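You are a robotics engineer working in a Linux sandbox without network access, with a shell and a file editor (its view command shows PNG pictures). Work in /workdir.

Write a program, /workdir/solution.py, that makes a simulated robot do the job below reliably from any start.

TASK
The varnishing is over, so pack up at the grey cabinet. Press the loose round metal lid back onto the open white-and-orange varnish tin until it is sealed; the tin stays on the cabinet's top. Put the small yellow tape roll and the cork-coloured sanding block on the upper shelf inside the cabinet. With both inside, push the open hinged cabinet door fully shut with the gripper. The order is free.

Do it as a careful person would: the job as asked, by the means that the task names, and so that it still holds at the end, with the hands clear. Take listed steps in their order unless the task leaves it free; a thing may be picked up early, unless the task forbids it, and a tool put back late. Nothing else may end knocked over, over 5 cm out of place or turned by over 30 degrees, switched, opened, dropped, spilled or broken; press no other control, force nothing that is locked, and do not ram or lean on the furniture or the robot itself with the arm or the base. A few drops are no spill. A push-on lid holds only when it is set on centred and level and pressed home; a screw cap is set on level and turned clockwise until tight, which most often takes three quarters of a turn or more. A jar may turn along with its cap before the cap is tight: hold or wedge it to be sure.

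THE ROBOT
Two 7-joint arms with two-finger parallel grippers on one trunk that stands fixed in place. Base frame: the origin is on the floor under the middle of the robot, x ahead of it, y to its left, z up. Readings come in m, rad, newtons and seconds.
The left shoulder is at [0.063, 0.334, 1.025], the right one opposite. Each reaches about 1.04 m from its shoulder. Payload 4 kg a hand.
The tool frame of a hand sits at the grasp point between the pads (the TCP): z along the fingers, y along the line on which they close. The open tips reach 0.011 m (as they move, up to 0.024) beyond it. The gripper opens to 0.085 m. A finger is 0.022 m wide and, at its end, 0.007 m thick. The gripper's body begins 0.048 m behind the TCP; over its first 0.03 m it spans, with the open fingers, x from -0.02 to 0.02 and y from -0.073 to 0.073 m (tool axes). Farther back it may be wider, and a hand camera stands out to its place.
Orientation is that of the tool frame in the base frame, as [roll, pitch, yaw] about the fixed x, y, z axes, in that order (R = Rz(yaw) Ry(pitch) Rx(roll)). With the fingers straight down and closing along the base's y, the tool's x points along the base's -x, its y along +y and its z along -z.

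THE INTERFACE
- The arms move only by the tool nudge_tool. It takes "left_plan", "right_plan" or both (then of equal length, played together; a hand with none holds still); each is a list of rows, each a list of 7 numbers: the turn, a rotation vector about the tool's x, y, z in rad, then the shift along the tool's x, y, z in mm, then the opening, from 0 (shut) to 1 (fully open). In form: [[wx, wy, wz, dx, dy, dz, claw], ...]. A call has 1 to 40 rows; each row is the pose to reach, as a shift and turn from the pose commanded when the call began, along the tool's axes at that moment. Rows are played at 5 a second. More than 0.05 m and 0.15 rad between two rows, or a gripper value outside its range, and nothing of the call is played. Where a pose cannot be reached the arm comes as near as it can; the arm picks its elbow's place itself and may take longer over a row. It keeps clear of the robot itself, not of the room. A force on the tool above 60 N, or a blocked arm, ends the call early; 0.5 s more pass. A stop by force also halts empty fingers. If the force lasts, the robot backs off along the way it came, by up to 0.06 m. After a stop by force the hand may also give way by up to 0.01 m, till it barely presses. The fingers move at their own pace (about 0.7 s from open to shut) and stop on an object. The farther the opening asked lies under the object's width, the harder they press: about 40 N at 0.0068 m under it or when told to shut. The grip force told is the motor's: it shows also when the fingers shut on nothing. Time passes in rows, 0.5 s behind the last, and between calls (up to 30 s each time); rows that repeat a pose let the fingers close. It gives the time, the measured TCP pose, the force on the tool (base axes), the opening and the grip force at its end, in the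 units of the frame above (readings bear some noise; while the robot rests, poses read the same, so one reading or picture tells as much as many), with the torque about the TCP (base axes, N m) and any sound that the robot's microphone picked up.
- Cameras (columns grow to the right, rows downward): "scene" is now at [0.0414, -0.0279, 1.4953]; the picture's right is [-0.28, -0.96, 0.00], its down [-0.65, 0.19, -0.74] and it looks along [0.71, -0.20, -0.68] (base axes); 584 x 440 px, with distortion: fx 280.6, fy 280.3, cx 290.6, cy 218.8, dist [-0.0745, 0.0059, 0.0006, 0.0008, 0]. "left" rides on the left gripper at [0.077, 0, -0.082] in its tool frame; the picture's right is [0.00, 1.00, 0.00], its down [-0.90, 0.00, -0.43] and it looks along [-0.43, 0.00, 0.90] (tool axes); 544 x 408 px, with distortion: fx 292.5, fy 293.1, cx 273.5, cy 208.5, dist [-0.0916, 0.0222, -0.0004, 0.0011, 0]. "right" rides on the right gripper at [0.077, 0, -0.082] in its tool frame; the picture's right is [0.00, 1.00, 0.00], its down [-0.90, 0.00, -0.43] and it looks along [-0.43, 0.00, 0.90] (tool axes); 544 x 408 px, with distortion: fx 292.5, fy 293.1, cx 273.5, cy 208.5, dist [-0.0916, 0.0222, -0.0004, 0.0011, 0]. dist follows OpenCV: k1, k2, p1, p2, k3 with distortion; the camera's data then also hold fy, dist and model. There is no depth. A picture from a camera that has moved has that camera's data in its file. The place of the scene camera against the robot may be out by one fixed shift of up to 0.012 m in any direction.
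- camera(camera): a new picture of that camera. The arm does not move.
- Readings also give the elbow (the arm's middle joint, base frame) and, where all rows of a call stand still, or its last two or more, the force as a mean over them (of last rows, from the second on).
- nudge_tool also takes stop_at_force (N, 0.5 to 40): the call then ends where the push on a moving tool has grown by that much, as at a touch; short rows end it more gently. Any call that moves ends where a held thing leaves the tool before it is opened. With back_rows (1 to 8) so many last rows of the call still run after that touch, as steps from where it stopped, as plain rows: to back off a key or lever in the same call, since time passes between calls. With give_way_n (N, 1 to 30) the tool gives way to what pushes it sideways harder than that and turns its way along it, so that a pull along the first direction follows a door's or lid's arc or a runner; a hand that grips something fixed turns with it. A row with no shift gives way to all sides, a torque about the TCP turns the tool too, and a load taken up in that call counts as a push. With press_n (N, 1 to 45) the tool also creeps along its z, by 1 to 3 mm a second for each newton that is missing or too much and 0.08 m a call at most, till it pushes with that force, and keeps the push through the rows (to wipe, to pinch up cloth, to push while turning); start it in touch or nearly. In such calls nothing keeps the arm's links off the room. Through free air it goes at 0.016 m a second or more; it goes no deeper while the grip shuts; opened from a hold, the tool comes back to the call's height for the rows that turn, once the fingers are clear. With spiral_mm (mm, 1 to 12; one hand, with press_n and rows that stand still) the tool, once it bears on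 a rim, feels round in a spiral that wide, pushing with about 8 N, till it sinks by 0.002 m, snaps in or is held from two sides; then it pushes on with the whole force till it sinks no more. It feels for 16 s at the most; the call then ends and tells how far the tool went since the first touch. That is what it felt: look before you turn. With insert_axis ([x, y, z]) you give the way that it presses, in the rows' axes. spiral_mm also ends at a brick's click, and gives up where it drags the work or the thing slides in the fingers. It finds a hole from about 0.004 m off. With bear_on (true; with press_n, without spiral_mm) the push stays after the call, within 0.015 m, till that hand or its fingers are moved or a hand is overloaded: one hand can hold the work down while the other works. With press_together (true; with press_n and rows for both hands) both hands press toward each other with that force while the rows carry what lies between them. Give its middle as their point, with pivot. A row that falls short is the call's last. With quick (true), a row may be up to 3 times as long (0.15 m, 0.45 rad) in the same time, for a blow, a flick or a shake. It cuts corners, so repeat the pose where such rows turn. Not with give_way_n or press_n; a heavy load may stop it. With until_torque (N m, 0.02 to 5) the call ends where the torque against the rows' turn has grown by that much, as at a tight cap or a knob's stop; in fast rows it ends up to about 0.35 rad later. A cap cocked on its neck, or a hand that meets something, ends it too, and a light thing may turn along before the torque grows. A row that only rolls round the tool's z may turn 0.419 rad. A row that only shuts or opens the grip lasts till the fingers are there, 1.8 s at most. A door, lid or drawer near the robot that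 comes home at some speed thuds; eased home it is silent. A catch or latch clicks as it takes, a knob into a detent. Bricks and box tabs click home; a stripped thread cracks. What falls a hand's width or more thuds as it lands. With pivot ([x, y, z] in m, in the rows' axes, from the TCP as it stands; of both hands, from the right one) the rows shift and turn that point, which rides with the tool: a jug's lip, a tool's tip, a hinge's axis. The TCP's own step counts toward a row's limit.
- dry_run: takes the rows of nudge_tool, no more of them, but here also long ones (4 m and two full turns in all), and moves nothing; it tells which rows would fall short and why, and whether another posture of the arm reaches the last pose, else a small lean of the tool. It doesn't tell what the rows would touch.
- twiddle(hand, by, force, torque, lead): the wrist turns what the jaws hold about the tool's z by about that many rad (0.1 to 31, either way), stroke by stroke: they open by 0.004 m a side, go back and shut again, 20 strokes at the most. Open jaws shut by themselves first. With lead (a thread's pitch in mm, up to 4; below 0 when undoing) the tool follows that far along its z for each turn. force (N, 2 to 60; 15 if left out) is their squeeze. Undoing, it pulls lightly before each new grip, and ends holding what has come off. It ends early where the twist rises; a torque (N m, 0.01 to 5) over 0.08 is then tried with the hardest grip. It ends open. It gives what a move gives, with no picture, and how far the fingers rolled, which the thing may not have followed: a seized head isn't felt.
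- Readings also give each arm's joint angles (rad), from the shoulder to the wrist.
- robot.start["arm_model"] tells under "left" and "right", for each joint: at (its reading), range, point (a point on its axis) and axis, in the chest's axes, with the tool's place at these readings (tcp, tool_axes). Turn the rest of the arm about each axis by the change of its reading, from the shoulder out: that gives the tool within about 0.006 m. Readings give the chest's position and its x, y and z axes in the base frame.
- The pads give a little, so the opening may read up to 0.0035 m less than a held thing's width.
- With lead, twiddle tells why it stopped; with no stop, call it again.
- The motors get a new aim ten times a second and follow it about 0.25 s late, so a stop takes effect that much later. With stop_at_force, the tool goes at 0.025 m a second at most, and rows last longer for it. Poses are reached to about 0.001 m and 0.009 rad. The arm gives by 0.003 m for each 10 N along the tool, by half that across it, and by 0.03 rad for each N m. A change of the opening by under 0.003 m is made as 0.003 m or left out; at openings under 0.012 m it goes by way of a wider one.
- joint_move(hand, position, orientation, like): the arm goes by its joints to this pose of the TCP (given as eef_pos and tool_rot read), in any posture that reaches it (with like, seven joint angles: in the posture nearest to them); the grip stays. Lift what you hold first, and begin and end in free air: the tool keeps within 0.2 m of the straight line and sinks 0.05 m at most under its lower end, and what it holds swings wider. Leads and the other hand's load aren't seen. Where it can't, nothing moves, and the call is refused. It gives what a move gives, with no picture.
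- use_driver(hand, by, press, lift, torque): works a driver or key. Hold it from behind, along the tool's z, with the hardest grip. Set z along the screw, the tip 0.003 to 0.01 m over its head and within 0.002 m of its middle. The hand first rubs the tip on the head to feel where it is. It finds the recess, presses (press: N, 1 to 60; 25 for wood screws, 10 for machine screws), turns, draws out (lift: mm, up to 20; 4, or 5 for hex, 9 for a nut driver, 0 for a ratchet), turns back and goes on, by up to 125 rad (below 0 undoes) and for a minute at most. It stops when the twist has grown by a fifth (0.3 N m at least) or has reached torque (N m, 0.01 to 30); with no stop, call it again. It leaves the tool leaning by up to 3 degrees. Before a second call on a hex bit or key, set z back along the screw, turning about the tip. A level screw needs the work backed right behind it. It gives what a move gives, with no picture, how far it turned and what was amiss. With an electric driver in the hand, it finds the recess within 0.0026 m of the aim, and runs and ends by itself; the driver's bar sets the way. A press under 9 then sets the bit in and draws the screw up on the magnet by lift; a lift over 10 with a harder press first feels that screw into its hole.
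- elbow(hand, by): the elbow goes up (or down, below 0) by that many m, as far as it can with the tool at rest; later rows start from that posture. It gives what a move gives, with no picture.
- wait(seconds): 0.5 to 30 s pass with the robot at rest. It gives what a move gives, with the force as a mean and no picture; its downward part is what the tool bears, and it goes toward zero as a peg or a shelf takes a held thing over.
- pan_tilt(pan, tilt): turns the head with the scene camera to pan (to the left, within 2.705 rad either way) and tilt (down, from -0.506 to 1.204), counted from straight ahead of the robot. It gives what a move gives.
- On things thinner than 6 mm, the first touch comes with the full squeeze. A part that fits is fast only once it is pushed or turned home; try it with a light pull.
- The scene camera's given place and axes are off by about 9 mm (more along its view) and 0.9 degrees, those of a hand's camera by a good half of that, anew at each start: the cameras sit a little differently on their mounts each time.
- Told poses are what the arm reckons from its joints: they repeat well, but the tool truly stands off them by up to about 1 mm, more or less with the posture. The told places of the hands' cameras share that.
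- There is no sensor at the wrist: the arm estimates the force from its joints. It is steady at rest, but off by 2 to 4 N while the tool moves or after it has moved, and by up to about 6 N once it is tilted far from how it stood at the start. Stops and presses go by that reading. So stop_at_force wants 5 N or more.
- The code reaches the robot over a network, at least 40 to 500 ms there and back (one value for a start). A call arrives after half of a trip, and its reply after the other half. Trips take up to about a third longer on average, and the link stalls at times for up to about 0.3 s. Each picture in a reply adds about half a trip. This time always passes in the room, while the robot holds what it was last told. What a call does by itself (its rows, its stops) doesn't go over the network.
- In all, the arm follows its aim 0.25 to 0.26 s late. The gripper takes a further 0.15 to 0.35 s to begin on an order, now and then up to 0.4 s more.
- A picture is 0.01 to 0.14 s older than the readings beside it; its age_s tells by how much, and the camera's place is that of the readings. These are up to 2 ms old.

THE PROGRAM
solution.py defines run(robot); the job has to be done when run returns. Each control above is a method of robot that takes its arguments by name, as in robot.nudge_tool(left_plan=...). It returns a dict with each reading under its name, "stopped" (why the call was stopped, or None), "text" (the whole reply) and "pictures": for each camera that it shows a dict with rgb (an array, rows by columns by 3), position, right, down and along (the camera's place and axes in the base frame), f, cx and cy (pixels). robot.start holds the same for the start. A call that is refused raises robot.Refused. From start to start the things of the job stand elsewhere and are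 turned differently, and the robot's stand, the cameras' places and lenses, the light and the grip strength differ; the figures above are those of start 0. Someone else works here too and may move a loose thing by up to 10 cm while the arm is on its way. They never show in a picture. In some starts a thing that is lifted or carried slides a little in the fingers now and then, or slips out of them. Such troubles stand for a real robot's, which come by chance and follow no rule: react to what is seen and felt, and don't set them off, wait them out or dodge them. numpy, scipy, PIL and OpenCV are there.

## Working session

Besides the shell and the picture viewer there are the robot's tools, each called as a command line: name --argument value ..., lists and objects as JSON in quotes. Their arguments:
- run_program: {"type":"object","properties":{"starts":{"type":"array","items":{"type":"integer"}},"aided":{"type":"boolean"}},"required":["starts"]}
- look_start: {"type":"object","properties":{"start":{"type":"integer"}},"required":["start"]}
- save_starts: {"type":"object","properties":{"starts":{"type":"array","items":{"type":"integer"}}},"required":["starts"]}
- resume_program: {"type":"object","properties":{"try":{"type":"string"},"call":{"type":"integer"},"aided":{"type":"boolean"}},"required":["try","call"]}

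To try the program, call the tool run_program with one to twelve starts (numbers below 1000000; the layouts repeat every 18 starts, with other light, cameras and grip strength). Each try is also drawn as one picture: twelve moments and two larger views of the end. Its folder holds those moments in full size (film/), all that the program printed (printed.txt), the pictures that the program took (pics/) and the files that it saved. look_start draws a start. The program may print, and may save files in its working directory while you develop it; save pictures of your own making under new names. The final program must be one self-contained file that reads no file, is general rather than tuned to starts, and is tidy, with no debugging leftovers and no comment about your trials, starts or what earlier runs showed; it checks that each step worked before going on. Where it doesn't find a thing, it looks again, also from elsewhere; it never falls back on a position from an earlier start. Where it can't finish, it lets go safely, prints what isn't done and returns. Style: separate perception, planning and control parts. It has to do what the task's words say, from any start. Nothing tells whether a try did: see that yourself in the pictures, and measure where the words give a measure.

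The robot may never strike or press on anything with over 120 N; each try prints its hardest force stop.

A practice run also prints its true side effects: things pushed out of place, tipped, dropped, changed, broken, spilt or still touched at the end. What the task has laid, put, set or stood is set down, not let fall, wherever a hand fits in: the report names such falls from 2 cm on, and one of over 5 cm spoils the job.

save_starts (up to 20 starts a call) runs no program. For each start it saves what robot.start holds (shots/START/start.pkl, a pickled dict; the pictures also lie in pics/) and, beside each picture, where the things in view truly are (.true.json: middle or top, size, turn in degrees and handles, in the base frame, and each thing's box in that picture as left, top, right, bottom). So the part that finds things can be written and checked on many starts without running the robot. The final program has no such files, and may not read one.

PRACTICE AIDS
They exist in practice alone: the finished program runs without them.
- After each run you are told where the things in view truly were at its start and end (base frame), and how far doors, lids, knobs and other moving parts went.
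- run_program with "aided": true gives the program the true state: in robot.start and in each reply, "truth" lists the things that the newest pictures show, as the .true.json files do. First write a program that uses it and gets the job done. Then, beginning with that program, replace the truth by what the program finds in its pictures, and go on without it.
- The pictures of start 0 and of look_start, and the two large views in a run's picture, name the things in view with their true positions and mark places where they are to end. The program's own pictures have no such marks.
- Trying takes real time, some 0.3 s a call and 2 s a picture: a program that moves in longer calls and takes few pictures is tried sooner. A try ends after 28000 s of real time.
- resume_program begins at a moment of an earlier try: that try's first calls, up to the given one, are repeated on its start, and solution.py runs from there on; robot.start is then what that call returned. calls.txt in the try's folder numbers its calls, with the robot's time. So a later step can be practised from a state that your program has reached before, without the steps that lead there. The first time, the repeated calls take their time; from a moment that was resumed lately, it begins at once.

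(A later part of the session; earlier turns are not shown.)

```bash
cd /workdir/dev; cat e_job.py
```

```text
# ======================================================================================
# The job
# ======================================================================================

class Worker:
    """Moves about the cabinet with one hand at a time, and keeps the scene up to date by looking."""

    def __init__(self, robot):
        self.body, self.scene = Body(robot), None
        self.hand = None            # the hand at work; the other one is parked
        self.camera_errors = {}
        self.mind_clutter = True

    # ---- getting about ----

    def solids(self, without=()):
        scene, cabinet = self.scene, self.scene.cabinet
        solids = furniture(cabinet) + door_solids(cabinet, cabinet.door) + [scene.clutter] * self.mind_clutter
        solids += [thing_solid(name, thing) for name, thing in {**scene.on_top, **scene.on_shelf}.items()]
        if "tin" not in scene.on_top:
            solids.append(Solid("tin", cabinet.place([DEPTH / 2, 0, TOP_Z]), np.array([DEPTH / 2, HALF_WIDTH, TIN_HEIGHT]), cabinet.yaw))
        return [solid for solid in solids if solid.name not in without]

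    def planner(self, hand, opening=None, without=(), more=(), other_posture=None, **details):
        body = self.body
        return Planner(body.arms[hand], body.posture(hand), body.balls(OTHER[hand], other_posture),
                       self.solids(without) + list(more), body.opening(hand) if opening is None else opening, **details)

    def reach(self, options, hand=None, load=(), **details):
        """Bring the hand to the first pose of the best option that it can carry out; return that plan."""
        hand = hand or self.hand
        plans, failure = self.planner(hand, load=load, **details).plans(options), NoWay("no way to reach it")
        for plan in plans[:2] + plans[2::4][:4]:
            route = self.planner(hand, load=load).route(plan.first)
            DBG('plan', len(options), len(plans), round(plan.cost, 2), plan.note, plan.first, 'route', route and len(route))
            if route is not None:
                try:
                    self.body.travel(hand, route)
                    return plan
                except NoWay as refusal:
                    failure = refusal
        raise failure

    def park(self, hand):
        self.reach(parking_options(hand), hand)

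    def parked_posture(self, hand):
        """The posture that the hand has, or would have, while the other one works."""
        plans = self.planner(hand).plans(parking_options(hand)) if hand == self.hand else []
        return plans[0].first if plans else self.body.posture(hand)

    def work_with(self, hand):
        if hand != self.hand:
            self.park(OTHER[hand])
            self.hand = hand

    def outward(self, point, hand=None):
        return heading_of(point - self.body.arms[hand or self.hand].shoulder)

    # ---- looking ----

    def view(self, camera, picture=None):
        doubt = 0.035 if camera == "scene" else 0.0 if camera in self.camera_errors else 0.008
        picture = picture or self.body.picture(camera)
        return View(picture, self.camera_errors.get(camera, np.zeros(6)), self.body.all_balls(), doubt)

    def blinds(self, point):
        """The solids that may hide the point from a camera."""
        return [solid for solid in self.solids() if solid.name in ("tin", "top", "left half", "door")
                and solid.distance(point) > 0.02]

    def face(self, point, distance, turn=0.0, pitch=0.9):
        """Hold the hand's camera so that it shows the point, and take a picture."""
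        self.reach(look_options(point, distance, self.outward(point) + turn, pitch, self.blinds(point)))
        return self.view(self.hand)

    def study(self, view, target=None):
        seen = self.scene.take_in(view, target)
        self.scene.carve(view)
        DBG('study', target, seen and (seen.place, round(seen.score, 2), round(seen.doubt, 4)), REPORT(self))
        return seen

    def find(self, name, turn=0.0):
        """Look closely at a thing on the top, and search for it if it is not where it was."""
        for attempt, more in enumerate((0.0, 0.6, -0.6, 0.0)):
            if name not in self.scene.on_top:
                self.search(name)
            thing = self.scene.on_top[name]
            view = self.face(thing.place + UP * thing.shape.heights[-1], 0.14 + 0.04 * attempt, turn + more)
            if self.study(view, name):
                return self.scene.on_top[name]
            if attempt:
                del self.scene.on_top[name]
        raise Trouble(f"the {name} was not found")

    def search(self, name):
        """Look over the whole top, from the head and then from several places of the hand."""
        self.scene.take_in(self.view("scene"), name)
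        for u, v, turn in ((0.2, 0.0, 0.0), (0.2, 0.22, 0.0), (0.2, -0.22, 0.0), (0.3, -0.1, 0.7), (0.3, 0.1, -0.7)):
            if name in self.scene.on_top:
                return
            with suppress(NoWay):
                self.study(self.face(self.scene.cabinet.place([u, v, TOP_Z]), 0.26, turn), name)
        if name not in self.scene.on_top:
            raise Trouble(f"the {name} was not found on the top")

    def locate_cabinet(self):
        """Find the cabinet in the first pictures, turning the head if need be, and note what stands on it."""
        views = {camera: self.view(camera, picture) for camera, picture in self.body.readings["pictures"].items()}
        for pan in (0.0, -0.5, 0.5, None):
            cabinet, clearness = find_cabinet([views["scene"]])
            DBG('cabinet', cabinet.origin, np.degrees([cabinet.yaw, cabinet.door]), clearness)
            if clearness > 0.18:
                break
            if pan is None:
                raise Trouble("the cabinet was not found")
            self.body.turn_head(pan, 0.8)
            views["scene"] = self.view("scene")
        closer, clearness = refine_cabinet([views[hand] for hand in HANDS], cabinet)
        self.scene = Scene(closer if clearness > 0.15 else cabinet)
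        for camera in ("scene", *HANDS):
            self.scene.take_in(views[camera])
        DBG('start', REPORT(self))

    def calibrate(self):
        """Learn how the working hand's camera sits, by viewing one thing from several poses; then measure the cabinet."""
        for name, pitch in (("lid", 0.95), ("lid", 0.75), ("tape", 0.95), ("block", 0.95), ("lid", 1.15)):
            if self.hand in self.camera_errors:
                return
            if name in self.scene.wanted:
                with suppress(NoWay):
                    self.calibrate_on(name, pitch)
        if self.hand not in self.camera_errors:
            raise Trouble("the hand's camera could not be calibrated")

    def calibrate_on(self, name, pitch):
        if name not in self.scene.on_top:
            self.find(name)
        top = UP * self.scene.on_top[name].shape.heights[-1]
        point = self.scene.on_top[name].place + top
        plan = self.reach(calibration_options(point, self.outward(point), pitch, self.blinds(point)))
        views, shots = [], []
        for pose in plan.poses:
            if views:
                self.body.go(self.hand, pose)
            views.append(self.view(self.hand))
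            seen = self.scene.spot(views[-1], name)
            if seen is not None:
                shots.append((views[-1].picture, views[-1].project(seen.place + top)[0], seen.place))
                self.scene.on_top[name] = seen
        if len(shots) < 4:
            return
        error, point, misfit = mounting_error(shots, point[2])
        DBG('calibration', len(shots), error, point, misfit)
        if misfit > 2.5:
            return
        self.camera_errors[self.hand] = error
        views = [view.corrected(error) for view in views]
        if len(self.camera_errors) == 1:
            self.measure_cabinet([views[0], views[-1]])
        for view in views:
            self.study(view)

    def measure_cabinet(self, views):
        cabinet = self.scene.cabinet
        views = views + [self.face(cabinet.place([-0.05, -0.22, DOOR_TOP]), 0.26, pitch=0.8)]
        cabinet, clearness = refine_cabinet(views, cabinet)
        DBG('cabinet', cabinet.origin, np.degrees([cabinet.yaw, cabinet.door]), clearness)
        if clearness < 0.15:
            del self.camera_errors[self.hand]
            raise Trouble("the cabinet did not show clearly")
        self.scene.cabinet, self.scene.clutter = cabinet, Clutter(cabinet)
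        self.study(views[-1])

    # ---- holding ----

    @contextmanager
    def holding(self, name, least_opening):
        """While the thing is in the hand it is not on the top. If it slips out, it is sought below the hand."""
        thing = self.scene.on_top.pop(name)
        self.scene.wanted.discard(name)
        self.body.least_opening[self.hand] = least_opening
        try:
            yield
        except Slipped:
            self.scene.wanted.add(name)
            below = self.body.pose(self.hand).p
            if self.scene.cabinet.local(below)[0] > -0.06 and below[2] > TOP_Z:
                self.scene.on_top[name] = thing._replace(place=at_height(below, TOP_Z), doubt=0.03)
            self.body.grip(self.hand, FULL_OPENING)
            raise


class Sealing:
    """Brings the lid to the front edge, pinches it, sets it on the tin, centres it and presses it home."""

    def __init__(self, worker):
        self.worker, self.body = worker, worker.body
        self.done = False
        self.came_along = None      # the heading along which the lid was set on the tin, while it lies there

    def run(self):
        worker = self.worker
        worker.work_with(self.choose_hand())
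        worker.calibrate()
        if self.came_along is None:
            worker.find("tin")
            self.bring_to_edge()
            self.carry()
        self.centre_and_press()
        self.done = True

    def choose_hand(self):
        return "right"

    def bring_to_edge(self):
        """A lid is too thin to be pinched off the top, so it is slid part of the way over the edge."""
        worker, body, scene, hand = self.worker, self.body, self.worker.scene, self.worker.hand
        lid = worker.find("lid")
        for _ in range(5):
            if scene.cabinet.local(lid.place)[0] < LID_AT_EDGE + 0.004:
                return
            obstacles = [thing_solid(name, thing) for name, thing in scene.on_top.items() if name != "lid"]
            plan = worker.reach(lid_push_options(scene.cabinet, lid, obstacles), opening=PUSH_OPENING, without=("lid",), touch=("top",))
            seen = worker.study(worker.view(hand), "lid") or worker.find("lid")
            if flat_distance(seen.place, lid.place) < 0.004 and flat_distance(body.pose(hand).p, plan.poses[0].p) < 0.005:
                self.push(*plan.poses)
                seen = worker.study(worker.view(hand), "lid") or worker.find("lid")
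            lid = scene.on_top["lid"] = seen
        raise Trouble("the lid did not come to the edge")

    def push(self, hover, start, end, away):
        body, hand = self.body, self.worker.hand
        body.grip(hand, PUSH_OPENING)
        body.go(hand, shifted(start, UP * 0.03))
        height = body.feel(hand, shifted(start, -UP * 0.008), 5, speed=0.012) - 0.007
        DBG('touch', height)
        if height < 0.002:
            body.move(hand, start, end, speed=0.025, stop_at_force=15)
            body.move(hand, shifted(body.aim[hand], 0.005 * unit(start.p - end.p)))
        body.rise(hand, HOVER)
        body.grip(hand, FULL_OPENING)

    def pinch(self):
        """Take the lid by its overhanging edge; return the hand's roll and the poses that lift it."""
        worker, body, scene, hand = self.worker, self.body, self.worker.scene, self.worker.hand
        lid, tin = scene.on_top["lid"], scene.on_top["tin"]
        planner = worker.planner(hand, RELEASE_OPENING, without=("lid",), touch=("tin",), load=LID_LOAD)
        rolls = [roll for roll in (np.pi / 2, -np.pi / 2) if planner.plans(set_on_options(scene.cabinet, tin, roll))]
        body.grip(hand, PINCH_OPENING)
        plan = worker.reach(pinch_options(scene.cabinet, lid, rolls), without=("lid",), touch=("top", "left half"))
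        seen = scene.spot(worker.view(hand), "lid")
        DBG('before pinch', seen and (seen.place - lid.place, seen.score))
        if seen is not None and flat_distance(seen.place, lid.place) > 0.005 + seen.doubt:
            scene.on_top["lid"] = seen
            raise Trouble("the lid was moved")
        _, before, pinch, *lift = plan.poses
        body.go(hand, before)
        if body.feel(hand, pinch, 8) > 0.004 or not 0.0015 < body.grip(hand, 0.0) < 0.007:
            body.grip(hand, PINCH_OPENING)
            body.move(hand, before)
            raise Trouble("the fingers missed the lid")
        return plan.note[1], lift

    def carry(self):
        worker, body, scene, hand = self.worker, self.body, self.worker.scene, self.worker.hand
        roll, lift = self.pinch()
        with worker.holding("lid", 0.0015):
            body.go(hand, lift[0], speed=0.05)
            body.go(hand, lift[1])
            for _ in range(4):
                tin = scene.on_top["tin"]
                plan = worker.reach(set_on_options(scene.cabinet, tin, roll), opening=RELEASE_OPENING, touch=("tin",), load=LID_LOAD)
                seen = scene.spot(worker.view(hand), "tin")
                DBG('before set-on', seen and (seen.place - tin.place, seen.score, seen.doubt))
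                if seen is None or flat_distance(seen.place, tin.place) < 0.006 + seen.doubt:
                    break
                scene.on_top["tin"] = seen
            _, over, down, away = plan.poses
            body.go(hand, over)
            body.feel(hand, down, 6)
            body.grip(hand, RELEASE_OPENING)
        self.came_along, scene.tin_open = plan.note, False
        body.move(hand, away, speed=0.05)
        body.grip(hand, FULL_OPENING)

    def look_at_lid(self):
        """Where the lid lies on the tin. If it is not there, it is to be sought on the top again."""
        worker, scene = self.worker, self.worker.scene
        for attempt, turn in enumerate((0.0, 0.6, -0.6)):
            seen = scene.spot_lid_on_tin(worker.face(at_height(scene.on_top["tin"].place, RIM_Z), 0.11 + 0.05 * attempt, turn, 0.8))
            if seen is not None:
                DBG('lid on tin', seen.place, seen.place - scene.on_top["tin"].place, seen.score)
                return at_height(seen.place, TOP_Z)
        self.came_along, scene.tin_open = None, True
        scene.wanted.add("lid")
        raise Trouble("the lid is not on the tin")

    def centre_and_press(self):
        scene = self.worker.scene
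        lid = self.look_at_lid()
        for attempt in range(4):
            tin = scene.on_top["tin"]
            offset = tin.place - lid
            heading = heading_of(offset) if np.linalg.norm(offset) > 0.008 else self.came_along + (0, 0.5, -0.5, 0)[attempt]
            self.centre(tin, heading, 0.001 + 0.002 * attempt)
            lid = self.look_at_lid()
            if flat_distance(lid, tin.place) < 0.005:
                scene.on_top["tin"] = tin._replace(place=lid)
                if self.press(lid):
                    return
        raise Trouble("the lid did not snap home")

    def centre(self, tin, heading, further):
        worker, body, hand = self.worker, self.body, self.worker.hand
        _, start, end = worker.reach(centring_options(tin, heading, further), opening=CENTRING_OPENING, touch=("tin",)).poses
        body.grip(hand, CENTRING_OPENING)
        body.go(hand, start)
        body.feel(hand, end, 10)
        body.move(hand, start, speed=0.06)
        body.grip(hand, FULL_OPENING)

    def press(self, place):
        """Press the lid's middle ever harder; tell whether it snapped home."""
        worker, body, hand = self.worker, self.body, self.worker.hand
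        hover, over, on_lid = worker.reach(press_options(place, worker.outward(place)), opening=0.0, touch=("tin",)).poses
        body.grip(hand, 0.0)
        body.go(hand, over)
        snapped = False
        if abs(body.feel(hand, shifted(on_lid, -UP * 0.008), 5, speed=0.012) - 0.008) < 0.005:
            for force in (20, 28, 36, 43):
                body.press(hand, -UP, force)
                snapped = body.heard("snap", "click")
                if snapped:
                    break
        body.move(hand, over, speed=0.05)
        body.move(hand, hover)
        body.grip(hand, FULL_OPENING)
        return snapped


class Shelving:
    """Puts one thing on the upper shelf; first sets it down elsewhere on the top if no hand can take it there at once."""

    def __init__(self, worker, name):
        self.worker, self.body, self.name = worker, worker.body, name
        self.shelf_pitches = {}

    @property
    def done(self):
        return self.name in self.worker.scene.on_shelf

    def run(self):
        worker = self.worker
        worker.work_with(worker.hand or "right")
        worker.calibrate()
        for _ in range(3):
            worker.find(self.name, 0.4)
            worker.find(self.name, -0.4)
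            hand, pitches, direct = self.choose_grasp()
            DBG('grasp', self.name, hand, np.degrees(pitches), direct)
            worker.work_with(hand)
            shape, pitch = self.pick(pitches)
            with worker.holding(self.name, grasp_width(shape) - 0.012):
                self.body.rise(hand, HOVER + 0.02)
                place = self.put_on_shelf(shape, pitch) if direct else self.put_on_top(shape, pitch)
            if direct:
                return self.check_shelf(place)
        raise Trouble("it could not be laid so that a hand can shelve it")

    def grasp_planner(self, hand):
        worker = self.worker
        return worker.planner(hand, FULL_OPENING, (self.name,), other_posture=worker.parked_posture(OTHER[hand]), touch=("top",))

    def pitches_for_shelf(self, hand, shape):
        """The pitches at which the hand can set the thing on the shelf."""
        worker = self.worker
        other = worker.parked_posture(OTHER[hand])
        return [pitch for pitch in GRASP_PITCHES[:4]
                if worker.planner(hand, FULL_OPENING, other_posture=other, touch=("shelf",), load=load_balls(shape, pitch))
                .plans(shelf_options(worker.scene.cabinet, shape, pitch))]

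    def choose_grasp(self):
        """The hand and its pitches, and whether it can go straight to the shelf with them."""
        worker, thing = self.worker, self.worker.scene.on_top[self.name]
        hands = (worker.hand, OTHER[worker.hand])
        for direct in (True, False):
            for hand in hands:
                if direct:
                    self.shelf_pitches[hand] = self.pitches_for_shelf(hand, thing.shape)
                pitches = self.shelf_pitches[hand] if direct else GRASP_PITCHES
                if self.grasp_planner(hand).plans(grasp_options(thing, pitches, worker.outward(thing.place, hand))):
                    return hand, pitches, direct
        raise NoWay("neither hand can take it")

    def pick(self, pitches):
        """Close the hand on the thing; return its shape and the hand's pitch."""
        worker, body, hand = self.worker, self.body, self.worker.hand
        thing = worker.scene.on_top[self.name]
        for _ in range(4):
            options = grasp_options(thing, pitches, worker.outward(thing.place))
            heading, pitch = worker.reach(options, without=(self.name,), touch=("top",)).note
            seen = worker.study(worker.view(hand), self.name)
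            if seen is not None and flat_distance(seen.place, thing.place) < 0.006 + seen.doubt + thing.doubt:
                turn = min(wrap(grasp_headings(seen) - heading), key=abs)
                if abs(turn) < 0.15:
                    break
            thing = worker.scene.on_top[self.name] = seen or worker.find(self.name)
        else:
            raise Trouble("it did not stay in place")
        hover, grasp = grasp_chain(worker.scene.on_top[self.name], heading + turn, pitch)
        body.go(hand, hover)
        width = grasp_width(seen.shape)
        if body.feel(hand, grasp, 8, speed=0.025) > 0.005 or not width - 0.008 < body.grip(hand, 0.0) < width + 0.005:
            body.grip(hand, FULL_OPENING)
            body.move(hand, hover)
            raise Trouble("the fingers missed it")
        return seen.shape, pitch

    def set_down(self, down):
        """Lower the held thing till it rests, let go and rise clear of it."""
        body, hand = self.body, self.worker.hand
        if body.feel(hand, shifted(down, -UP * 0.003), 6) > 0.008:
            body.feel(hand, shifted(down, -UP * 0.003), 10)
        body.grip(hand, FULL_OPENING)
        body.rise(hand, 0.045)

    def put_on_shelf(self, shape, pitch):
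        worker, body, hand = self.worker, self.body, self.worker.hand
        options = shelf_options(worker.scene.cabinet, shape, pitch)
        plan = worker.reach(options, opening=FULL_OPENING, touch=("shelf",), load=load_balls(shape, pitch))
        outside, over, down = plan.poses
        body.go(hand, over)
        self.set_down(down)
        body.move(hand, outside)
        return plan.note

    def put_on_top(self, shape, pitch):
        worker, scene = self.worker, self.worker.scene
        taker = next((hand for hand in HANDS if self.shelf_pitches[hand]), worker.hand)
        options = staging_options(scene.cabinet, shape, pitch, self.body.arms[taker].shoulder)
        plan = worker.reach(options, opening=FULL_OPENING, touch=("top",), load=load_balls(shape, pitch))
        self.set_down(plan.poses[1])
        scene.wanted.add(self.name)
        scene.on_top[self.name] = Sighting(*plan.note, shape, doubt=0.01)

    def check_shelf(self, place):
        """See the thing lie on the shelf, looking from elsewhere if need be."""
        worker, scene = self.worker, self.worker.scene
        for turn in (None, 0.0, 0.5, -0.5):
            with suppress(NoWay):
                seen = scene.spot_on_shelf(worker.view(worker.hand) if turn is None else worker.face(place, 0.25, turn, 0.6), self.name)
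                DBG('shelf', self.name, seen and (scene.cabinet.local(seen.place), seen.place - place, seen.score))
                if seen is not None:
                    scene.on_shelf[self.name] = seen
                    return
        scene.wanted.add(self.name)
        raise Trouble("it is not to be seen on the shelf")


class Shutting:
    """Swings the door round from above, then pushes it home from the front."""

    def __init__(self, worker):
        self.worker, self.body = worker, worker.body
        self.done = False

    def run(self):
        worker, body, cabinet = self.worker, self.body, self.worker.scene.cabinet
        worker.work_with("right")
        hand = worker.hand
        body.grip(hand, 0.0)
        swept = [solid for angle in np.linspace(DOOR_AJAR, cabinet.door, 14) for solid in door_solids(cabinet, angle)]
        hover, start, *arc, away = worker.reach(door_swing_options(cabinet), more=swept, touch=("door",)).poses
        if body.feel(hand, start, 8, speed=0.025) > 0.005:
            body.move(hand, hover)
            raise Trouble("the fingers did not get behind the door")
        for pose in arc:
            body.move(hand, pose, speed=0.05)
        body.rise(hand, 0.07)
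        cabinet.door = DOOR_AJAR
        SNAP(worker, 'door1', worker.view(hand), worker.view('scene'), worker.face(cabinet.place([-0.05, -0.15, DOOR_TOP]), 0.2, pitch=0.8))
        start, *arc, shut = worker.reach(door_home_options(cabinet), without=("door", "handle"), more=door_solids(cabinet, 0.0), touch=("door",)).poses
        body.move(hand, *arc, speed=0.05)
        for d in (0.03, 0.02, 0.01, 0.005, 0.002, 0.0, -0.002, -0.005, -0.008):
            body.move(hand, shifted(shut, -cabinet.inward * d), speed=0.02)
            DBG('door at', d, [t['now'] for t in body.readings.get('truth', []) if 'door' in t['name']])
            if d in (0.02, 0.005): SNAP(worker, 'door%d' % (d * 1000), worker.view(hand))
        body.move(hand, shifted(shut, -cabinet.inward * 0.1))
        cabinet.door = 0.0
        body.grip(hand, FULL_OPENING)
        SNAP(worker, 'door2', worker.view(hand), worker.view('scene'), worker.face(cabinet.place([0, -0.05, DOOR_TOP]), 0.12, pitch=0.9))
        self.done = True


def run(robot):
    worker = Worker(robot)
    worker.locate_cabinet()
    tasks = [Sealing(worker), Shelving(worker, "tape"), Shelving(worker, "block")]
    for round_ in range(3):
        for task in tasks:
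            if not task.done:
                try:
                    DBG('=====', type(task).__name__, getattr(task, 'name', ''))
                    task.run()
                except Trouble as trouble:
                    DBG('TROUBLE', traceback.format_exc())
                    print(type(task).__name__, trouble)
    print([task.done for task in tasks], worker.body.readings['clock'])
    if all(task.done for task in tasks[1:]):
        Shutting(worker).run()
```

```bash
cd /workdir/dev; cat c_plan.py
```

```text
# ======================================================================================
# Planning
# ======================================================================================

Option = namedtuple("Option", "cost poses note", defaults=(None,))
Plan = namedtuple("Plan", "cost poses note first last")

ARM_MARGIN = 0.015          # the least room for the links; the hand may come closer
ROUTE_MARGIN = 0.020        # the least room for any part on the way between two jobs


class Solid(namedtuple("Solid", "name centre half yaw corner", defaults=(0.0, 0.0))):
    """An upright box with rounded upright edges."""

    def distance(self, points):
        offsets = (points - self.centre) @ about_z(self.yaw)
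        side, end = outline_distance(offsets[..., :2], self.half[:2], self.corner), np.abs(offsets[..., 2]) - self.half[2]
        return np.hypot(np.maximum(side, 0), np.maximum(end, 0)) + np.minimum(np.maximum(side, end), 0)


def slab(name, low, high):
    low, high = np.array(low, float), np.array(high, float)
    return Solid(name, (low + high) / 2, (high - low) / 2)


def drum(name, middle, radius, low, high):
    return Solid(name, at_height(middle, (low + high) / 2), np.array([radius, radius, (high - low) / 2]), 0.0, radius)


TRUNK = [slab("trunk", (-0.10, -0.45, 0.66), (0.165, 0.45, 0.745)),
         slab("trunk", (-0.12, -0.12, 0.0), (0.12, 0.12, 0.70)),
         drum("trunk", (-0.04, 0.0), 0.045, 0.70, 1.50),
         drum("trunk", (-0.03, 0.0), 0.115, 1.41, 1.66)]


def furniture(cabinet):
    """The cabinet without its right door, the walls of its corner, the wall shelf and the bench beside it."""
    inner = -HINGE_V
    parts = [slab("top", (0, -HALF_WIDTH, TOP_Z - TOP_THICKNESS), (DEPTH, HALF_WIDTH, TOP_Z)),
             slab("left half", (0, 0, 0), (DEPTH, HALF_WIDTH, TOP_Z - TOP_THICKNESS)),
             slab("left half", (DOOR_THICKNESS, -0.02, 0), (DEPTH, 0, SHELF_Z + 0.06)),
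             slab("left handle", (-0.04, 0.02, 0.48), (0, 0.06, 0.64)),
             slab("side", (0, -HALF_WIDTH, 0), (DEPTH, -inner, TOP_Z - TOP_THICKNESS)),
             slab("shelf", (SHELF_FRONT, -inner, 0), (DEPTH, 0, SHELF_Z)),
             slab("wall", (DEPTH + 0.005, -1.5, 0), (2.0, 2.5, 3)),
             slab("wall", (-2.5, -2.0, 0), (2.0, SIDE_WALL_V, 3)),
             slab("wall shelf", (0.20, -0.6, 1.53), (0.5, 0.6, 1.9)),
             slab("wall shelf", (0.30, -0.6, 1.39), (0.5, 0.6, 1.6)),
             slab("bench", (-1.5, 0.86, 0), (0.3, 2.0, 1.0)),
             slab("bench", (-1.5, 0.98, 0), (0.3, 2.0, 1.25))]
    return [Solid(s.name, cabinet.place(s.centre), s.half, cabinet.yaw) for s in parts]


def door_solids(cabinet, angle):
    """The right door and its handle, at that angle."""
    yaw = cabinet.yaw + angle
    return [Solid("door", cabinet.on_door(DOOR_WIDTH / 2, -DOOR_THICKNESS / 2, DOOR_TOP / 2, angle),
                  np.array([DOOR_THICKNESS, DOOR_WIDTH, DOOR_TOP]) / 2, yaw),
            Solid("handle", cabinet.on_door(DOOR_WIDTH - 0.04, 0.02, 0.56, angle), np.array([0.02, 0.02, 0.08]), yaw)]


def thing_solid(name, thing):
    """The room that a thing takes, with what is in doubt about its place."""
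    shape, doubt = BODIES.get(name, thing.shape), min(thing.doubt, 0.03)
    height = shape.heights[-1]
    return Solid(name, thing.place + UP * height / 2, np.r_[shape.half + doubt, height / 2], thing.yaw, shape.corner + doubt)


def hand_balls(opening):
    """Balls (x, y, z, radius in the tool frame) that fill the hand; the first FINGER_BALLS are the fingers."""
    y, tip = opening / 2, tip_reach(opening)
    finger = [(-0.007, y + 0.0035, tip - 0.004, 0.0045), (0.007, y + 0.0035, tip - 0.004, 0.0045),
              (0, y + 0.005, tip - 0.020, 0.012), (0, y + 0.012, tip - 0.046, 0.019)]
    knuckle = [(0, 0.025 + y / 2, -0.055, 0.021), (0, 0.052, -0.075, 0.019), (0.058, 0.028, -0.150, 0.026)]
    middle = [(0, 0, -0.098, 0.042), (0, 0, -0.135, 0.046), (0.080, 0, -0.090, 0.026), (0.058, 0, -0.150, 0.026),
              (0, 0, -0.175, 0.048), (0, 0, -0.215, 0.048)]
    both = lambda balls: [(x, side * y, z, r) for x, y, z, r in balls for side in (-1, 1)]
    return np.array(both(finger) + both(knuckle) + middle)


FINGER_BALLS = 8
# Balls along the links: from joint, to joint, share of the way, radius.
LINK_BALLS = [(1, 3, t, 0.058) for t in (0.0, 0.15, 0.3, 0.45, 0.6, 0.75, 0.88)] + [(3, 5, 0.0, 0.064)] + \
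             [(3, 5, t, 0.052) for t in (0.2, 0.4, 0.6, 0.8)] + [(5, 6, 0.0, 0.056), (5, 6, 0.3, 0.052)]
UPPER_ARM_BALLS, WRIST_BALLS = 6, 3


class Arm:
    """One arm's kinematics, for many postures at once."""

    def __init__(self, model, chest):
        self.at = np.array(model["at"])
        self.low, self.high = np.array(model["range"]).T
        self.point = np.array(model["point"]) + chest
        self.axis = np.array([unit(axis) for axis in model["axis"]])
        self.tcp = np.array(model["tcp"]) + chest
        self.tool = Rotation.from_matrix(np.array(model["tool_axes"]).T).as_matrix()
        self.shoulder = self.point[1]

    def forward(self, q):
        """The joints' points and axes, the TCP and the tool's axes for each posture."""
        q = np.atleast_2d(q)
        turn, shift = np.tile(np.eye(3), (len(q), 1, 1)), np.zeros((len(q), 3))
        points, axes = np.empty((2, len(q), 7, 3))
        for j in range(7):
            points[:, j], axes[:, j] = turn @ self.point[j] + shift, turn @ self.axis[j]
            turn = turn @ Rotation.from_rotvec(np.outer(q[:, j] - self.at[j], self.axis[j])).as_matrix()
            shift = points[:, j] - turn @ self.point[j]
        return points, axes, turn @ self.tcp + shift, turn @ self.tool

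    def pose(self, q):
        _, _, tcp, tool = self.forward(q)
        return Pose(tcp[0], tool[0])

    def converge(self, q, p, R, rounds):
        """Lead each posture to its pose by the least joint motion; also tell which ones got there."""
        q = np.array(np.atleast_2d(q), float)
        for done in range(rounds + 1):
            points, axes, tcp, tool = self.forward(q)
            miss = np.hstack([p - tcp, 0.3 * Rotation.from_matrix(R @ tool.transpose(0, 2, 1)).as_rotvec()])
            if done == rounds:
                return q, np.linalg.norm(miss, axis=1) < 1e-3
            back = np.concatenate([np.cross(axes, tcp[:, None] - points), 0.3 * axes], axis=2)
            step = (back @ np.linalg.solve(back.transpose(0, 2, 1) @ back + 1e-4 * np.eye(6), miss[..., None]))[..., 0]
            step *= np.minimum(1, 0.6 / (np.abs(step).max(axis=1, keepdims=True) + 1e-9))
            q = np.clip(q + step, self.low, self.high)

    def balls(self, q, in_hand):
        """Middles and radii of the balls that fill the links, then of those given in the tool frame."""
        points, _, tcp, tool = self.forward(q)
        links = np.stack([points[:, a] + (points[:, b] - points[:, a]) * t for a, b, t, _ in LINK_BALLS], axis=1)
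        hand = tcp[:, None] + in_hand[:, :3] @ tool.transpose(0, 2, 1)
        return np.concatenate([links, hand], axis=1), np.r_[[ball[3] for ball in LINK_BALLS], in_hand[:, 3]]


class Planner:
    """Finds postures and routes for one arm among solids and beside the other arm.

    touch names the solids that the fingers and the load may meet; load holds balls in the tool frame.
    """

    def __init__(self, arm, posture, other_balls, solids, opening, touch=(), load=()):
        self.arm, self.posture, self.other = arm, np.array(posture), other_balls
        self.solids, self.touch = solids, touch
        self.in_hand = np.vstack([np.reshape(load, (-1, 4)), hand_balls(opening)])
        self.touching = len(load) + FINGER_BALLS
        self.random = np.random.default_rng(0)

    def hand_room(self, middles):
        """The least distance from the hand's balls to the solids."""
        room = np.full(middles.shape[:-2], np.inf)
        for solid in self.solids:
            first = self.touching if solid.name in self.touch else 0
            gap = solid.distance(middles[..., first:, :]) - self.in_hand[first:, 3]
            room = np.minimum(room, gap.min(axis=-1))
        return room

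    def room(self, q):
        """For each posture: the room for the hand, and the room for the links and toward the robot itself."""
        middles, radii = self.arm.balls(q, self.in_hand)
        count = len(LINK_BALLS)
        gaps = [solid.distance(middles[:, 1:count]) - radii[1:count] for solid in self.solids]
        column = drum("column", self.arm.shoulder, 0.06, 0.70, self.arm.shoulder[2])
        far = count - WRIST_BALLS
        gaps += [solid.distance(middles) - radii for solid in TRUNK]
        gaps.append(column.distance(middles[:, far:]) - radii[far:])
        gaps.append(ball_gaps(middles[:, far:], radii[far:], middles[:, :UPPER_ARM_BALLS], radii[:UPPER_ARM_BALLS]))
        gaps.append(ball_gaps(middles, radii, *self.other) - 0.01)
        return self.hand_room(middles[:, count:]), np.min([gap.min(axis=1) for gap in gaps], axis=0)

    def plans(self, options, margin=0.004, near=None, seeds=24, most=40):
        """Plans for the options, best first. An option is a chain of poses that the tool follows in straight lines."""
        if not options:
            return []
        near = self.posture if near is None else near
        legs = range(len(options[0].poses) - 1)
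        counts = [max(steps_needed(o.poses[k], o.poses[k + 1], 0.02, 0.1) for o in options) for k in legs]
        chains = [[o.poses[0]] + [pose for k in legs for pose in between(o.poses[k], o.poses[k + 1], counts[k])]
                  for o in options]
        p = np.array([[pose.p for pose in chain] for chain in chains])
        R = np.array([[pose.R for pose in chain] for chain in chains])
        hand_room = self.hand_room(p[:, :, None] + self.in_hand[:, :3] @ R.transpose(0, 1, 3, 2)).min(axis=1)
        stretch = np.linalg.norm(p - 0.31 * R[..., 2] - self.arm.shoulder, axis=2)
        cost = np.array([o.cost for o in options]) + 60 * np.maximum(0, margin + 0.012 - hand_room)
        usable = np.flatnonzero((hand_room >= margin) & (stretch.max(axis=1) < 0.732) & (stretch.min(axis=1) > 0.24))
        usable = usable[np.argsort(cost[usable])]
        for first in range(0, len(usable), most):
            which = np.repeat(usable[first:first + most], seeds)
            q = self.random.uniform(self.arm.low, self.arm.high, (len(which), 7))
            q[::seeds] = near
            q, reached = self.arm.converge(q, p[which, 0], R[which, 0], 25)
            found = self.follow(q[reached], which[reached], p, R)
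            plans = [Plan(cost[k] + strain + 0.25 * np.abs(a - near).max() + 0.05 * np.abs(a - near).sum(),
                          options[k].poses, options[k].note, a, b) for k, a, b, strain in found]
            if plans:
                return sorted(plans, key=lambda plan: plan.cost)
        return []

    def follow(self, q, which, p, R):
        """Run the postures along their chains; return (chain, first posture, last posture, strain) for the good ones."""
        first, strain = q, np.zeros(len(q))
        for k in range(p.shape[1]):
            if not len(q):
                return []
            moved, good = self.arm.converge(q, p[which, k], R[which, k], 3)
            leap = np.abs(moved - q).max(axis=1)
            to_limit = np.minimum(moved - self.arm.low, self.arm.high - moved).min(axis=1)
            link_room = self.room(moved)[1]
            good &= (leap < 0.3) & (to_limit > 0.05) & (link_room > ARM_MARGIN)
            strain = np.max([strain, 25 * (0.05 - link_room), 4 * (0.3 - to_limit), 5 * (leap - 0.12),
                             2 * (0.5 - moved[:, 3]), 1.5 * (0.3 - np.abs(moved[:, 5]))], axis=0)
            q, first, which, strain = moved[good], first[good], which[good], strain[good]
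        return list(zip(which, first, q, strain))

    def holds_from_here(self, poses):
        """Can the tool go from where it is through these poses in straight lines?"""
        chain = [self.arm.pose(self.posture)]
        for pose in poses:
            chain += between(chain[-1], pose, steps_needed(chain[-1], pose, 0.02, 0.1))
        p, R = np.array([[pose.p for pose in chain[1:]]]), np.array([[pose.R for pose in chain[1:]]])
        return bool(self.follow(self.posture[None], np.zeros(1, int), p, R))

    def route(self, goal):
        """Postures to go through, each in a straight line of the joints, up to the goal; None if none are found."""
        ends = np.array([self.posture, goal])
        ends_room = np.minimum(*self.room(ends))

        def clear(q):
            # Close to either end, the room need not be more than it is there.
            away = np.abs(q[:, None] - ends).max(axis=2)
            needed = np.minimum(ROUTE_MARGIN, (ends_room - 0.003 + 0.03 * away).min(axis=1))
            return np.minimum(*self.room(q)) >= needed

        def edge_clear(a, b):
            return clear(np.linspace(a, b, int(np.abs(b - a).max() / 0.025) + 2)).all()

        if edge_clear(*ends):
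            return [goal]
        for spread in (0.3, 0.6, 1.0):
            along = self.random.uniform(-0.15, 1.15, (500, 1)).clip(0, 1)
            noise = self.random.normal(size=(500, 7)) * spread * self.random.uniform(0.3, 1.2, (500, 1))
            q = ends[0] + along * (ends[1] - ends[0]) + noise
            q = q[((q > self.arm.low + 0.1) & (q < self.arm.high - 0.1)).all(axis=1)]
            nodes = np.vstack([ends, q[np.minimum(*self.room(q)) > ROUTE_MARGIN + 0.015][:160]])
            path = lazy_shortest_path(nodes, edge_clear)
            if path is not None:
                return list(nodes[path[1:]])
        return None


def ball_gaps(middles, radii, other_middles, other_radii):
    """For each of the first balls, the gap to the nearest of the others."""
    squares = (middles ** 2).sum(-1)[..., None] + (other_middles ** 2).sum(-1)[..., None, :] \
        - 2 * middles @ np.swapaxes(other_middles, -1, -2)
    return (np.sqrt(np.maximum(squares, 0)) - other_radii).min(axis=-1) - radii


def lazy_shortest_path(nodes, edge_clear, checks=350):
    """The shortest path from node 0 to node 1, testing only edges that a shortest path would use."""
    weights = np.linalg.norm(nodes[:, None] - nodes, axis=2) ** 1.15 + 0.25
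    passed = set()
    while checks > 0:
        lengths, before = dijkstra(weights, indices=0, return_predecessors=True)
        if not np.isfinite(lengths[1]):
            return None
        path = [1]
        while path[0]:
            path.insert(0, before[path[0]])
        for a, b in zip(path, path[1:]):
            if (a, b) not in passed:
                checks -= 1
                if not edge_clear(nodes[a], nodes[b]):
                    weights[a, b] = weights[b, a] = np.inf
                    break
                passed.add((a, b))
        else:
            return path
    return None
```

```bash
cd /workdir/dev; cat c_opts.py
```

```text
HAND_CAMERA = np.array([0.077, 0.0, -0.082])    # in the tool frame
HOVER = 0.065               # how high over a grasp the hand stops for a last look

LID_AT_EDGE = 0.027         # how far behind the front edge the lid's middle is brought, so that it overhangs
PINCH_DEPTH = 0.016         # how far the fingers reach over the lid
PUSH_OPENING, PINCH_OPENING, RELEASE_OPENING, CENTRING_OPENING = 0.04, 0.04, 0.03, 0.06
LID_LOAD = [(x, 0.0, tip_reach(0) - PINCH_DEPTH + LID_RADIUS + z, 0.004) for x, z, _ in circle(0.0, 0.049, np.arange(12) * np.pi / 6)]
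GRASP_PITCHES = np.radians([30, 40, 50, 60, 70, 80, 90])
DOOR_AJAR = np.radians(35)  # how far the door is swung from above, before it is pushed home from the front


def degrees(first, last, step):
    return np.radians(np.arange(first, last + step / 2, step))


def tip_pose(point, axes, opening):
    """The pose in which the lowest edge of the finger tips is at the point."""
    return Pose(point - axes @ [-FINGER_WIDTH / 2, 0.0, tip_reach(opening)], axes)


def pointing(point, heading, pitch, distance, roll=0.0):
    axes = hand_axes(heading, pitch, roll)
    return Pose(point - axes[:, 2] * distance, axes)


def in_sight(pose, point, solids):
    """Does the hand's camera, in that pose, have a clear line to the point?"""
    camera = pose.p + pose.R @ HAND_CAMERA
    line = np.linspace(camera, point + 0.05 * unit(camera - point), 20)
    return all(solid.distance(line).min() > 0.02 for solid in solids)


def parking_options(hand):
    side = 1 if hand == "left" else -1
    return [Option(8 * abs(x - 0.12) + 8 * abs(y - 0.52) + 5 * abs(z - 1.22), [Pose(np.array([x, side * y, z]), hand_axes(heading, np.pi / 2))])
            for x in (0.12, 0.22, 0.32) for y in (0.32, 0.42, 0.52) for z in (1.12, 1.22) for heading in degrees(-180, 120, 60)]


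def look_options(point, distance, heading, pitch, blinds):
    """Poses that show the point; the nearer to that distance, heading and pitch the better."""
    options = [Option(2 * abs(turn) + 3 * abs(tilt - pitch) + 12 * more, [pointing(point, heading + turn, tilt, distance + more)])
               for turn in degrees(-75, 75, 15) for tilt in degrees(15, 85, 10) for more in (0.0, 0.07, 0.15)]
    return [option for option in options if in_sight(option.poses[0], point, blinds)]


def calibration_options(point, heading, pitch, blinds):
    """Chains of poses that show the point from near and far, with the hand rolled both ways."""
    options = [Option(2 * abs(turn) + 4 * abs(tilt - pitch) + 20 * (near - 0.12),
                      [pointing(point, heading + turn, tilt, near + more, np.radians(roll))
                       for more, roll in ((0.12, 0), (0, 0), (0, 90), (0, -80), (0.12, -80))])
               for turn in degrees(-45, 45, 15) for tilt in degrees(35, 75, 10) for near in (0.12, 0.17)]
    return [option for option in options if all(in_sight(pose, point, blinds) for pose in option.poses)]


def grasp_width(shape):
    return 2 * shape.half[1]


def grasp_pose(place, shape, heading, pitch):
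    """The pose that holds a thing across its width, as it lies at that place with its length along the heading."""
    axes, height = hand_axes(heading, pitch), shape.heights[-1]
    past_middle = min(0.4 * height, 0.014) * np.cos(pitch) - FINGER_WIDTH / 2 * np.sin(pitch)
    return tip_pose(place + level(heading) * past_middle + UP * max(0.003, height - 0.024), axes, grasp_width(shape))


def load_balls(shape, pitch):
    """Balls in the tool frame that fill a held thing."""
    radius, pose = min(0.015, shape.heights[-1] / 2), grasp_pose(np.zeros(3), shape, 0.0, pitch)
    if shape.corner == shape.half[0]:
        middles = circle(0.0, shape.corner - radius, degrees(0, 315, 45))
    else:
        middles = np.mgrid[-1:1:5j, -1:1:3j, 0:1].reshape(3, -1).T * np.r_[shape.half - radius + 0.003, 0]
    return np.column_stack([(middles + UP * radius - pose.p) @ pose.R, np.full(len(middles), radius)])


def grasp_headings(thing):
    round_thing = thing.shape.corner == thing.shape.half[0]
    return degrees(-180, 170, 10) if round_thing else thing.yaw + np.array([0.0, np.pi])


def grasp_chain(thing, heading, pitch):
    grasp = grasp_pose(thing.place, thing.shape, heading, pitch)
    return [shifted(grasp, UP * HOVER), grasp]


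def grasp_options(thing, pitches, outward):
    return [Option(0.5 * abs(wrap(heading - outward)) + abs(pitch - 0.9), grasp_chain(thing, heading, pitch), (heading, pitch))
            for heading in grasp_headings(thing) for pitch in pitches]


def shelf_options(cabinet, shape, pitch):
    """Chains that bring a held thing in over the shelf and down onto it. The sides are filled first."""
    options = []
    for u in (0.115, 0.15, 0.21):
        for v in (-0.075, -0.10, -0.14, -0.18, -0.22, -0.26):
            for turn in degrees(-45, 45, 15):
                place = cabinet.place([u, v, SHELF_Z])
                down = grasp_pose(place, shape, cabinet.yaw + turn, pitch)
                over = shifted(down, UP * 0.045)
                outside = shifted(over, UP * 0.02 - level(cabinet.yaw + turn) * (u + 0.08) / np.cos(turn))
                options.append(Option(0.5 * abs(turn) + 4 * abs(u - 0.14) - 6 * abs(v + 0.17), [outside, over, down], place))
    return options


def staging_options(cabinet, shape, pitch, toward):
    """Chains that set a held thing down on the front of the top, pointing away from a shoulder at toward."""
    options = []
    for u in (0.085, 0.125, 0.165):
        for v in np.arange(-0.28, 0.29, 0.04):
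            place = cabinet.place([u, v, TOP_Z])
            for turn in degrees(-180, 165, 15):
                askew = abs((turn + np.pi / 2) % np.pi - np.pi / 2)
                down = grasp_pose(place, shape, heading_of(place - toward) + turn, pitch)
                options.append(Option(3 * askew + 8 * abs(flat_distance(place, toward) - 0.6) + 3 * u,
                                      [shifted(down, UP * HOVER), down], (place, heading_of(place - toward) + turn)))
    return [option for option in options if option.cost < 5]


def lid_push_options(cabinet, lid, obstacles):
    """Chains in which the two finger tips come down behind the lid and draw it to the front edge."""
    behind, options = np.sqrt(LID_RADIUS ** 2 - (PUSH_OPENING / 2) ** 2), []
    for turn in degrees(-60, 60, 15):
        heading = cabinet.yaw + turn
        goal = lid.place - level(heading) * (cabinet.local(lid.place)[0] - LID_AT_EDGE) / np.cos(turn)
        swept = np.linspace(lid.place, goal, 12)[1:] + UP * 0.002
        if abs(cabinet.local(goal)[1]) > HALF_WIDTH - 0.08 or any(s.distance(swept).min() < LID_RADIUS - 0.003 for s in obstacles):
            continue
        for pitch in degrees(40, 90, 10):
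            start, end = (tip_pose(point + UP * 0.001, hand_axes(heading, pitch), PUSH_OPENING)
                          for point in (lid.place + level(heading) * (behind + 0.008), goal + level(heading) * behind))
            options.append(Option(2 * abs(turn) + 3 * abs(pitch - 1.22), [shifted(start, UP * HOVER), start, end, shifted(end, UP * HOVER)]))
    return options


def pinch_pose(middle, heading, roll):
    """The pose in which the level hand pinches the near edge of a lid whose underside has that middle."""
    point = middle + UP * 0.0025 - level(heading) * (LID_RADIUS - PINCH_DEPTH + tip_reach(0))
    return Pose(point, hand_axes(heading, 0.0, roll))


def set_on_chain(tin, heading, roll):
    """Over the tin, down, and away. The lid is set on short of the middle, so that the lower finger passes the rim."""
    down = pinch_pose(at_height(tin.place, RIM_Z + 0.0005) - level(heading) * (PINCH_DEPTH + 0.005), heading, roll)
    return [shifted(down, UP * 0.09 - level(heading) * 0.01), shifted(down, UP * 0.025), down, shifted(down, -level(heading) * 0.045)]


def set_on_options(cabinet, tin, roll):
    return [Option(0.3 * abs(turn), set_on_chain(tin, cabinet.yaw + turn, roll), cabinet.yaw + turn) for turn in degrees(-90, 75, 15)]


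def pinch_chain(lid, heading, roll):
    """Down in front of the lid, in over its edge, and up."""
    pinch = pinch_pose(lid.place, heading, roll)
    before = shifted(pinch, -level(heading) * 0.04)
    return [shifted(before, UP * 0.11), before, pinch, shifted(pinch, UP * 0.03), shifted(pinch, UP * 0.15)]


def pinch_options(cabinet, lid, rolls):
    return [Option(1.5 * abs(turn), pinch_chain(lid, cabinet.yaw + turn, roll), (cabinet.yaw + turn, roll))
            for turn in degrees(-30, 30, 10) for roll in rolls]


def centring_options(tin, heading, further):
    """Chains in which the two finger tips push the lid along the rim till they meet the tin."""
    contact, options = np.sqrt(TIN_RADIUS ** 2 - (CENTRING_OPENING / 2) ** 2) - 0.002 - further, []
    for turn in degrees(-30, 30, 7.5):
        axes = hand_axes(heading + turn, np.radians(15))
        end = Pose(at_height(tin.place, RIM_Z + 0.002) - level(heading + turn) * contact - axes[:, 2] * tip_reach(CENTRING_OPENING), axes)
        start = shifted(end, -level(heading + turn) * 0.06)
        options.append(Option(4 * abs(turn), [shifted(start, UP * 0.04), start, end]))
    return options


def press_chain(place, heading, pitch):
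    on_lid = tip_pose(at_height(place, RIM_Z + LID_HEIGHT), hand_axes(heading, pitch), 0.0)
    return [shifted(on_lid, UP * HOVER - level(heading) * 0.02), shifted(on_lid, UP * 0.012), on_lid]


def press_options(place, outward):
    return [Option(0.5 * abs(turn) + 1.5 * abs(pitch - 1.15), press_chain(place, outward + turn, pitch), (outward + turn, pitch))
            for turn in degrees(-60, 60, 20) for pitch in degrees(40, 90, 10)]


def against_door(cabinet, angle, along, z, axes):
    """The pose in which the shut fingers just touch the door's outer face, with their tips at height z."""
    pose, out = tip_pose(cabinet.on_door(along, 0.0, z, angle), axes, 0.0), -level(cabinet.yaw + angle)
    corners = np.array([[x, y, tip_reach(0) - back] for x in (-FINGER_WIDTH / 2, FINGER_WIDTH / 2)
                        for y in (-FINGER_THICKNESS, FINGER_THICKNESS) for back in np.arange(0.0, 0.04, 0.005)]) @ axes.T + pose.p
    depth = (cabinet.on_door(along, 0.0, z, angle) - corners[corners[:, 2] < DOOR_TOP + 0.002]) @ out
    return shifted(pose, out * depth.max())


def door_swing_options(cabinet):
    """Chains in which the shut fingers come down behind the door's top edge and swing it till it is ajar."""
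    angles, options = np.linspace(cabinet.door + 0.08, DOOR_AJAR, 9), []
    for along in (0.19, 0.24, 0.29):
        for turn in degrees(-90, 60, 15):
            for pitch in degrees(55, 85, 10):
                for share in (0.0, 0.5):
                    arc = [against_door(cabinet, angle, along, DOOR_TOP - 0.024, hand_axes(cabinet.yaw + turn + share * (angle - angles[0]), pitch))
                           for angle in angles]
                    options.append(Option(5 * (0.29 - along) + 0.5 * share + abs(pitch - 1.3),
                                          [shifted(arc[0], UP * 0.07), *arc, shifted(arc[-1], UP * 0.07)]))
    return options


def door_home_options(cabinet):
    """Chains in which the shut finger tips push the door's face from ajar to shut."""
    angles = np.linspace(cabinet.door + 0.2, 0.0, 6)
    return [Option(8 * (0.30 - along) + abs(turn) + abs(pitch - 0.35) + 3 * (0.82 - z),
                   [against_door(cabinet, angle, along, z, hand_axes(cabinet.yaw + turn, pitch)) for angle in angles])
            for along in (0.30, 0.26) for z in (0.82, 0.74) for turn in degrees(-45, 45, 15) for pitch in degrees(5, 50, 15)]
```

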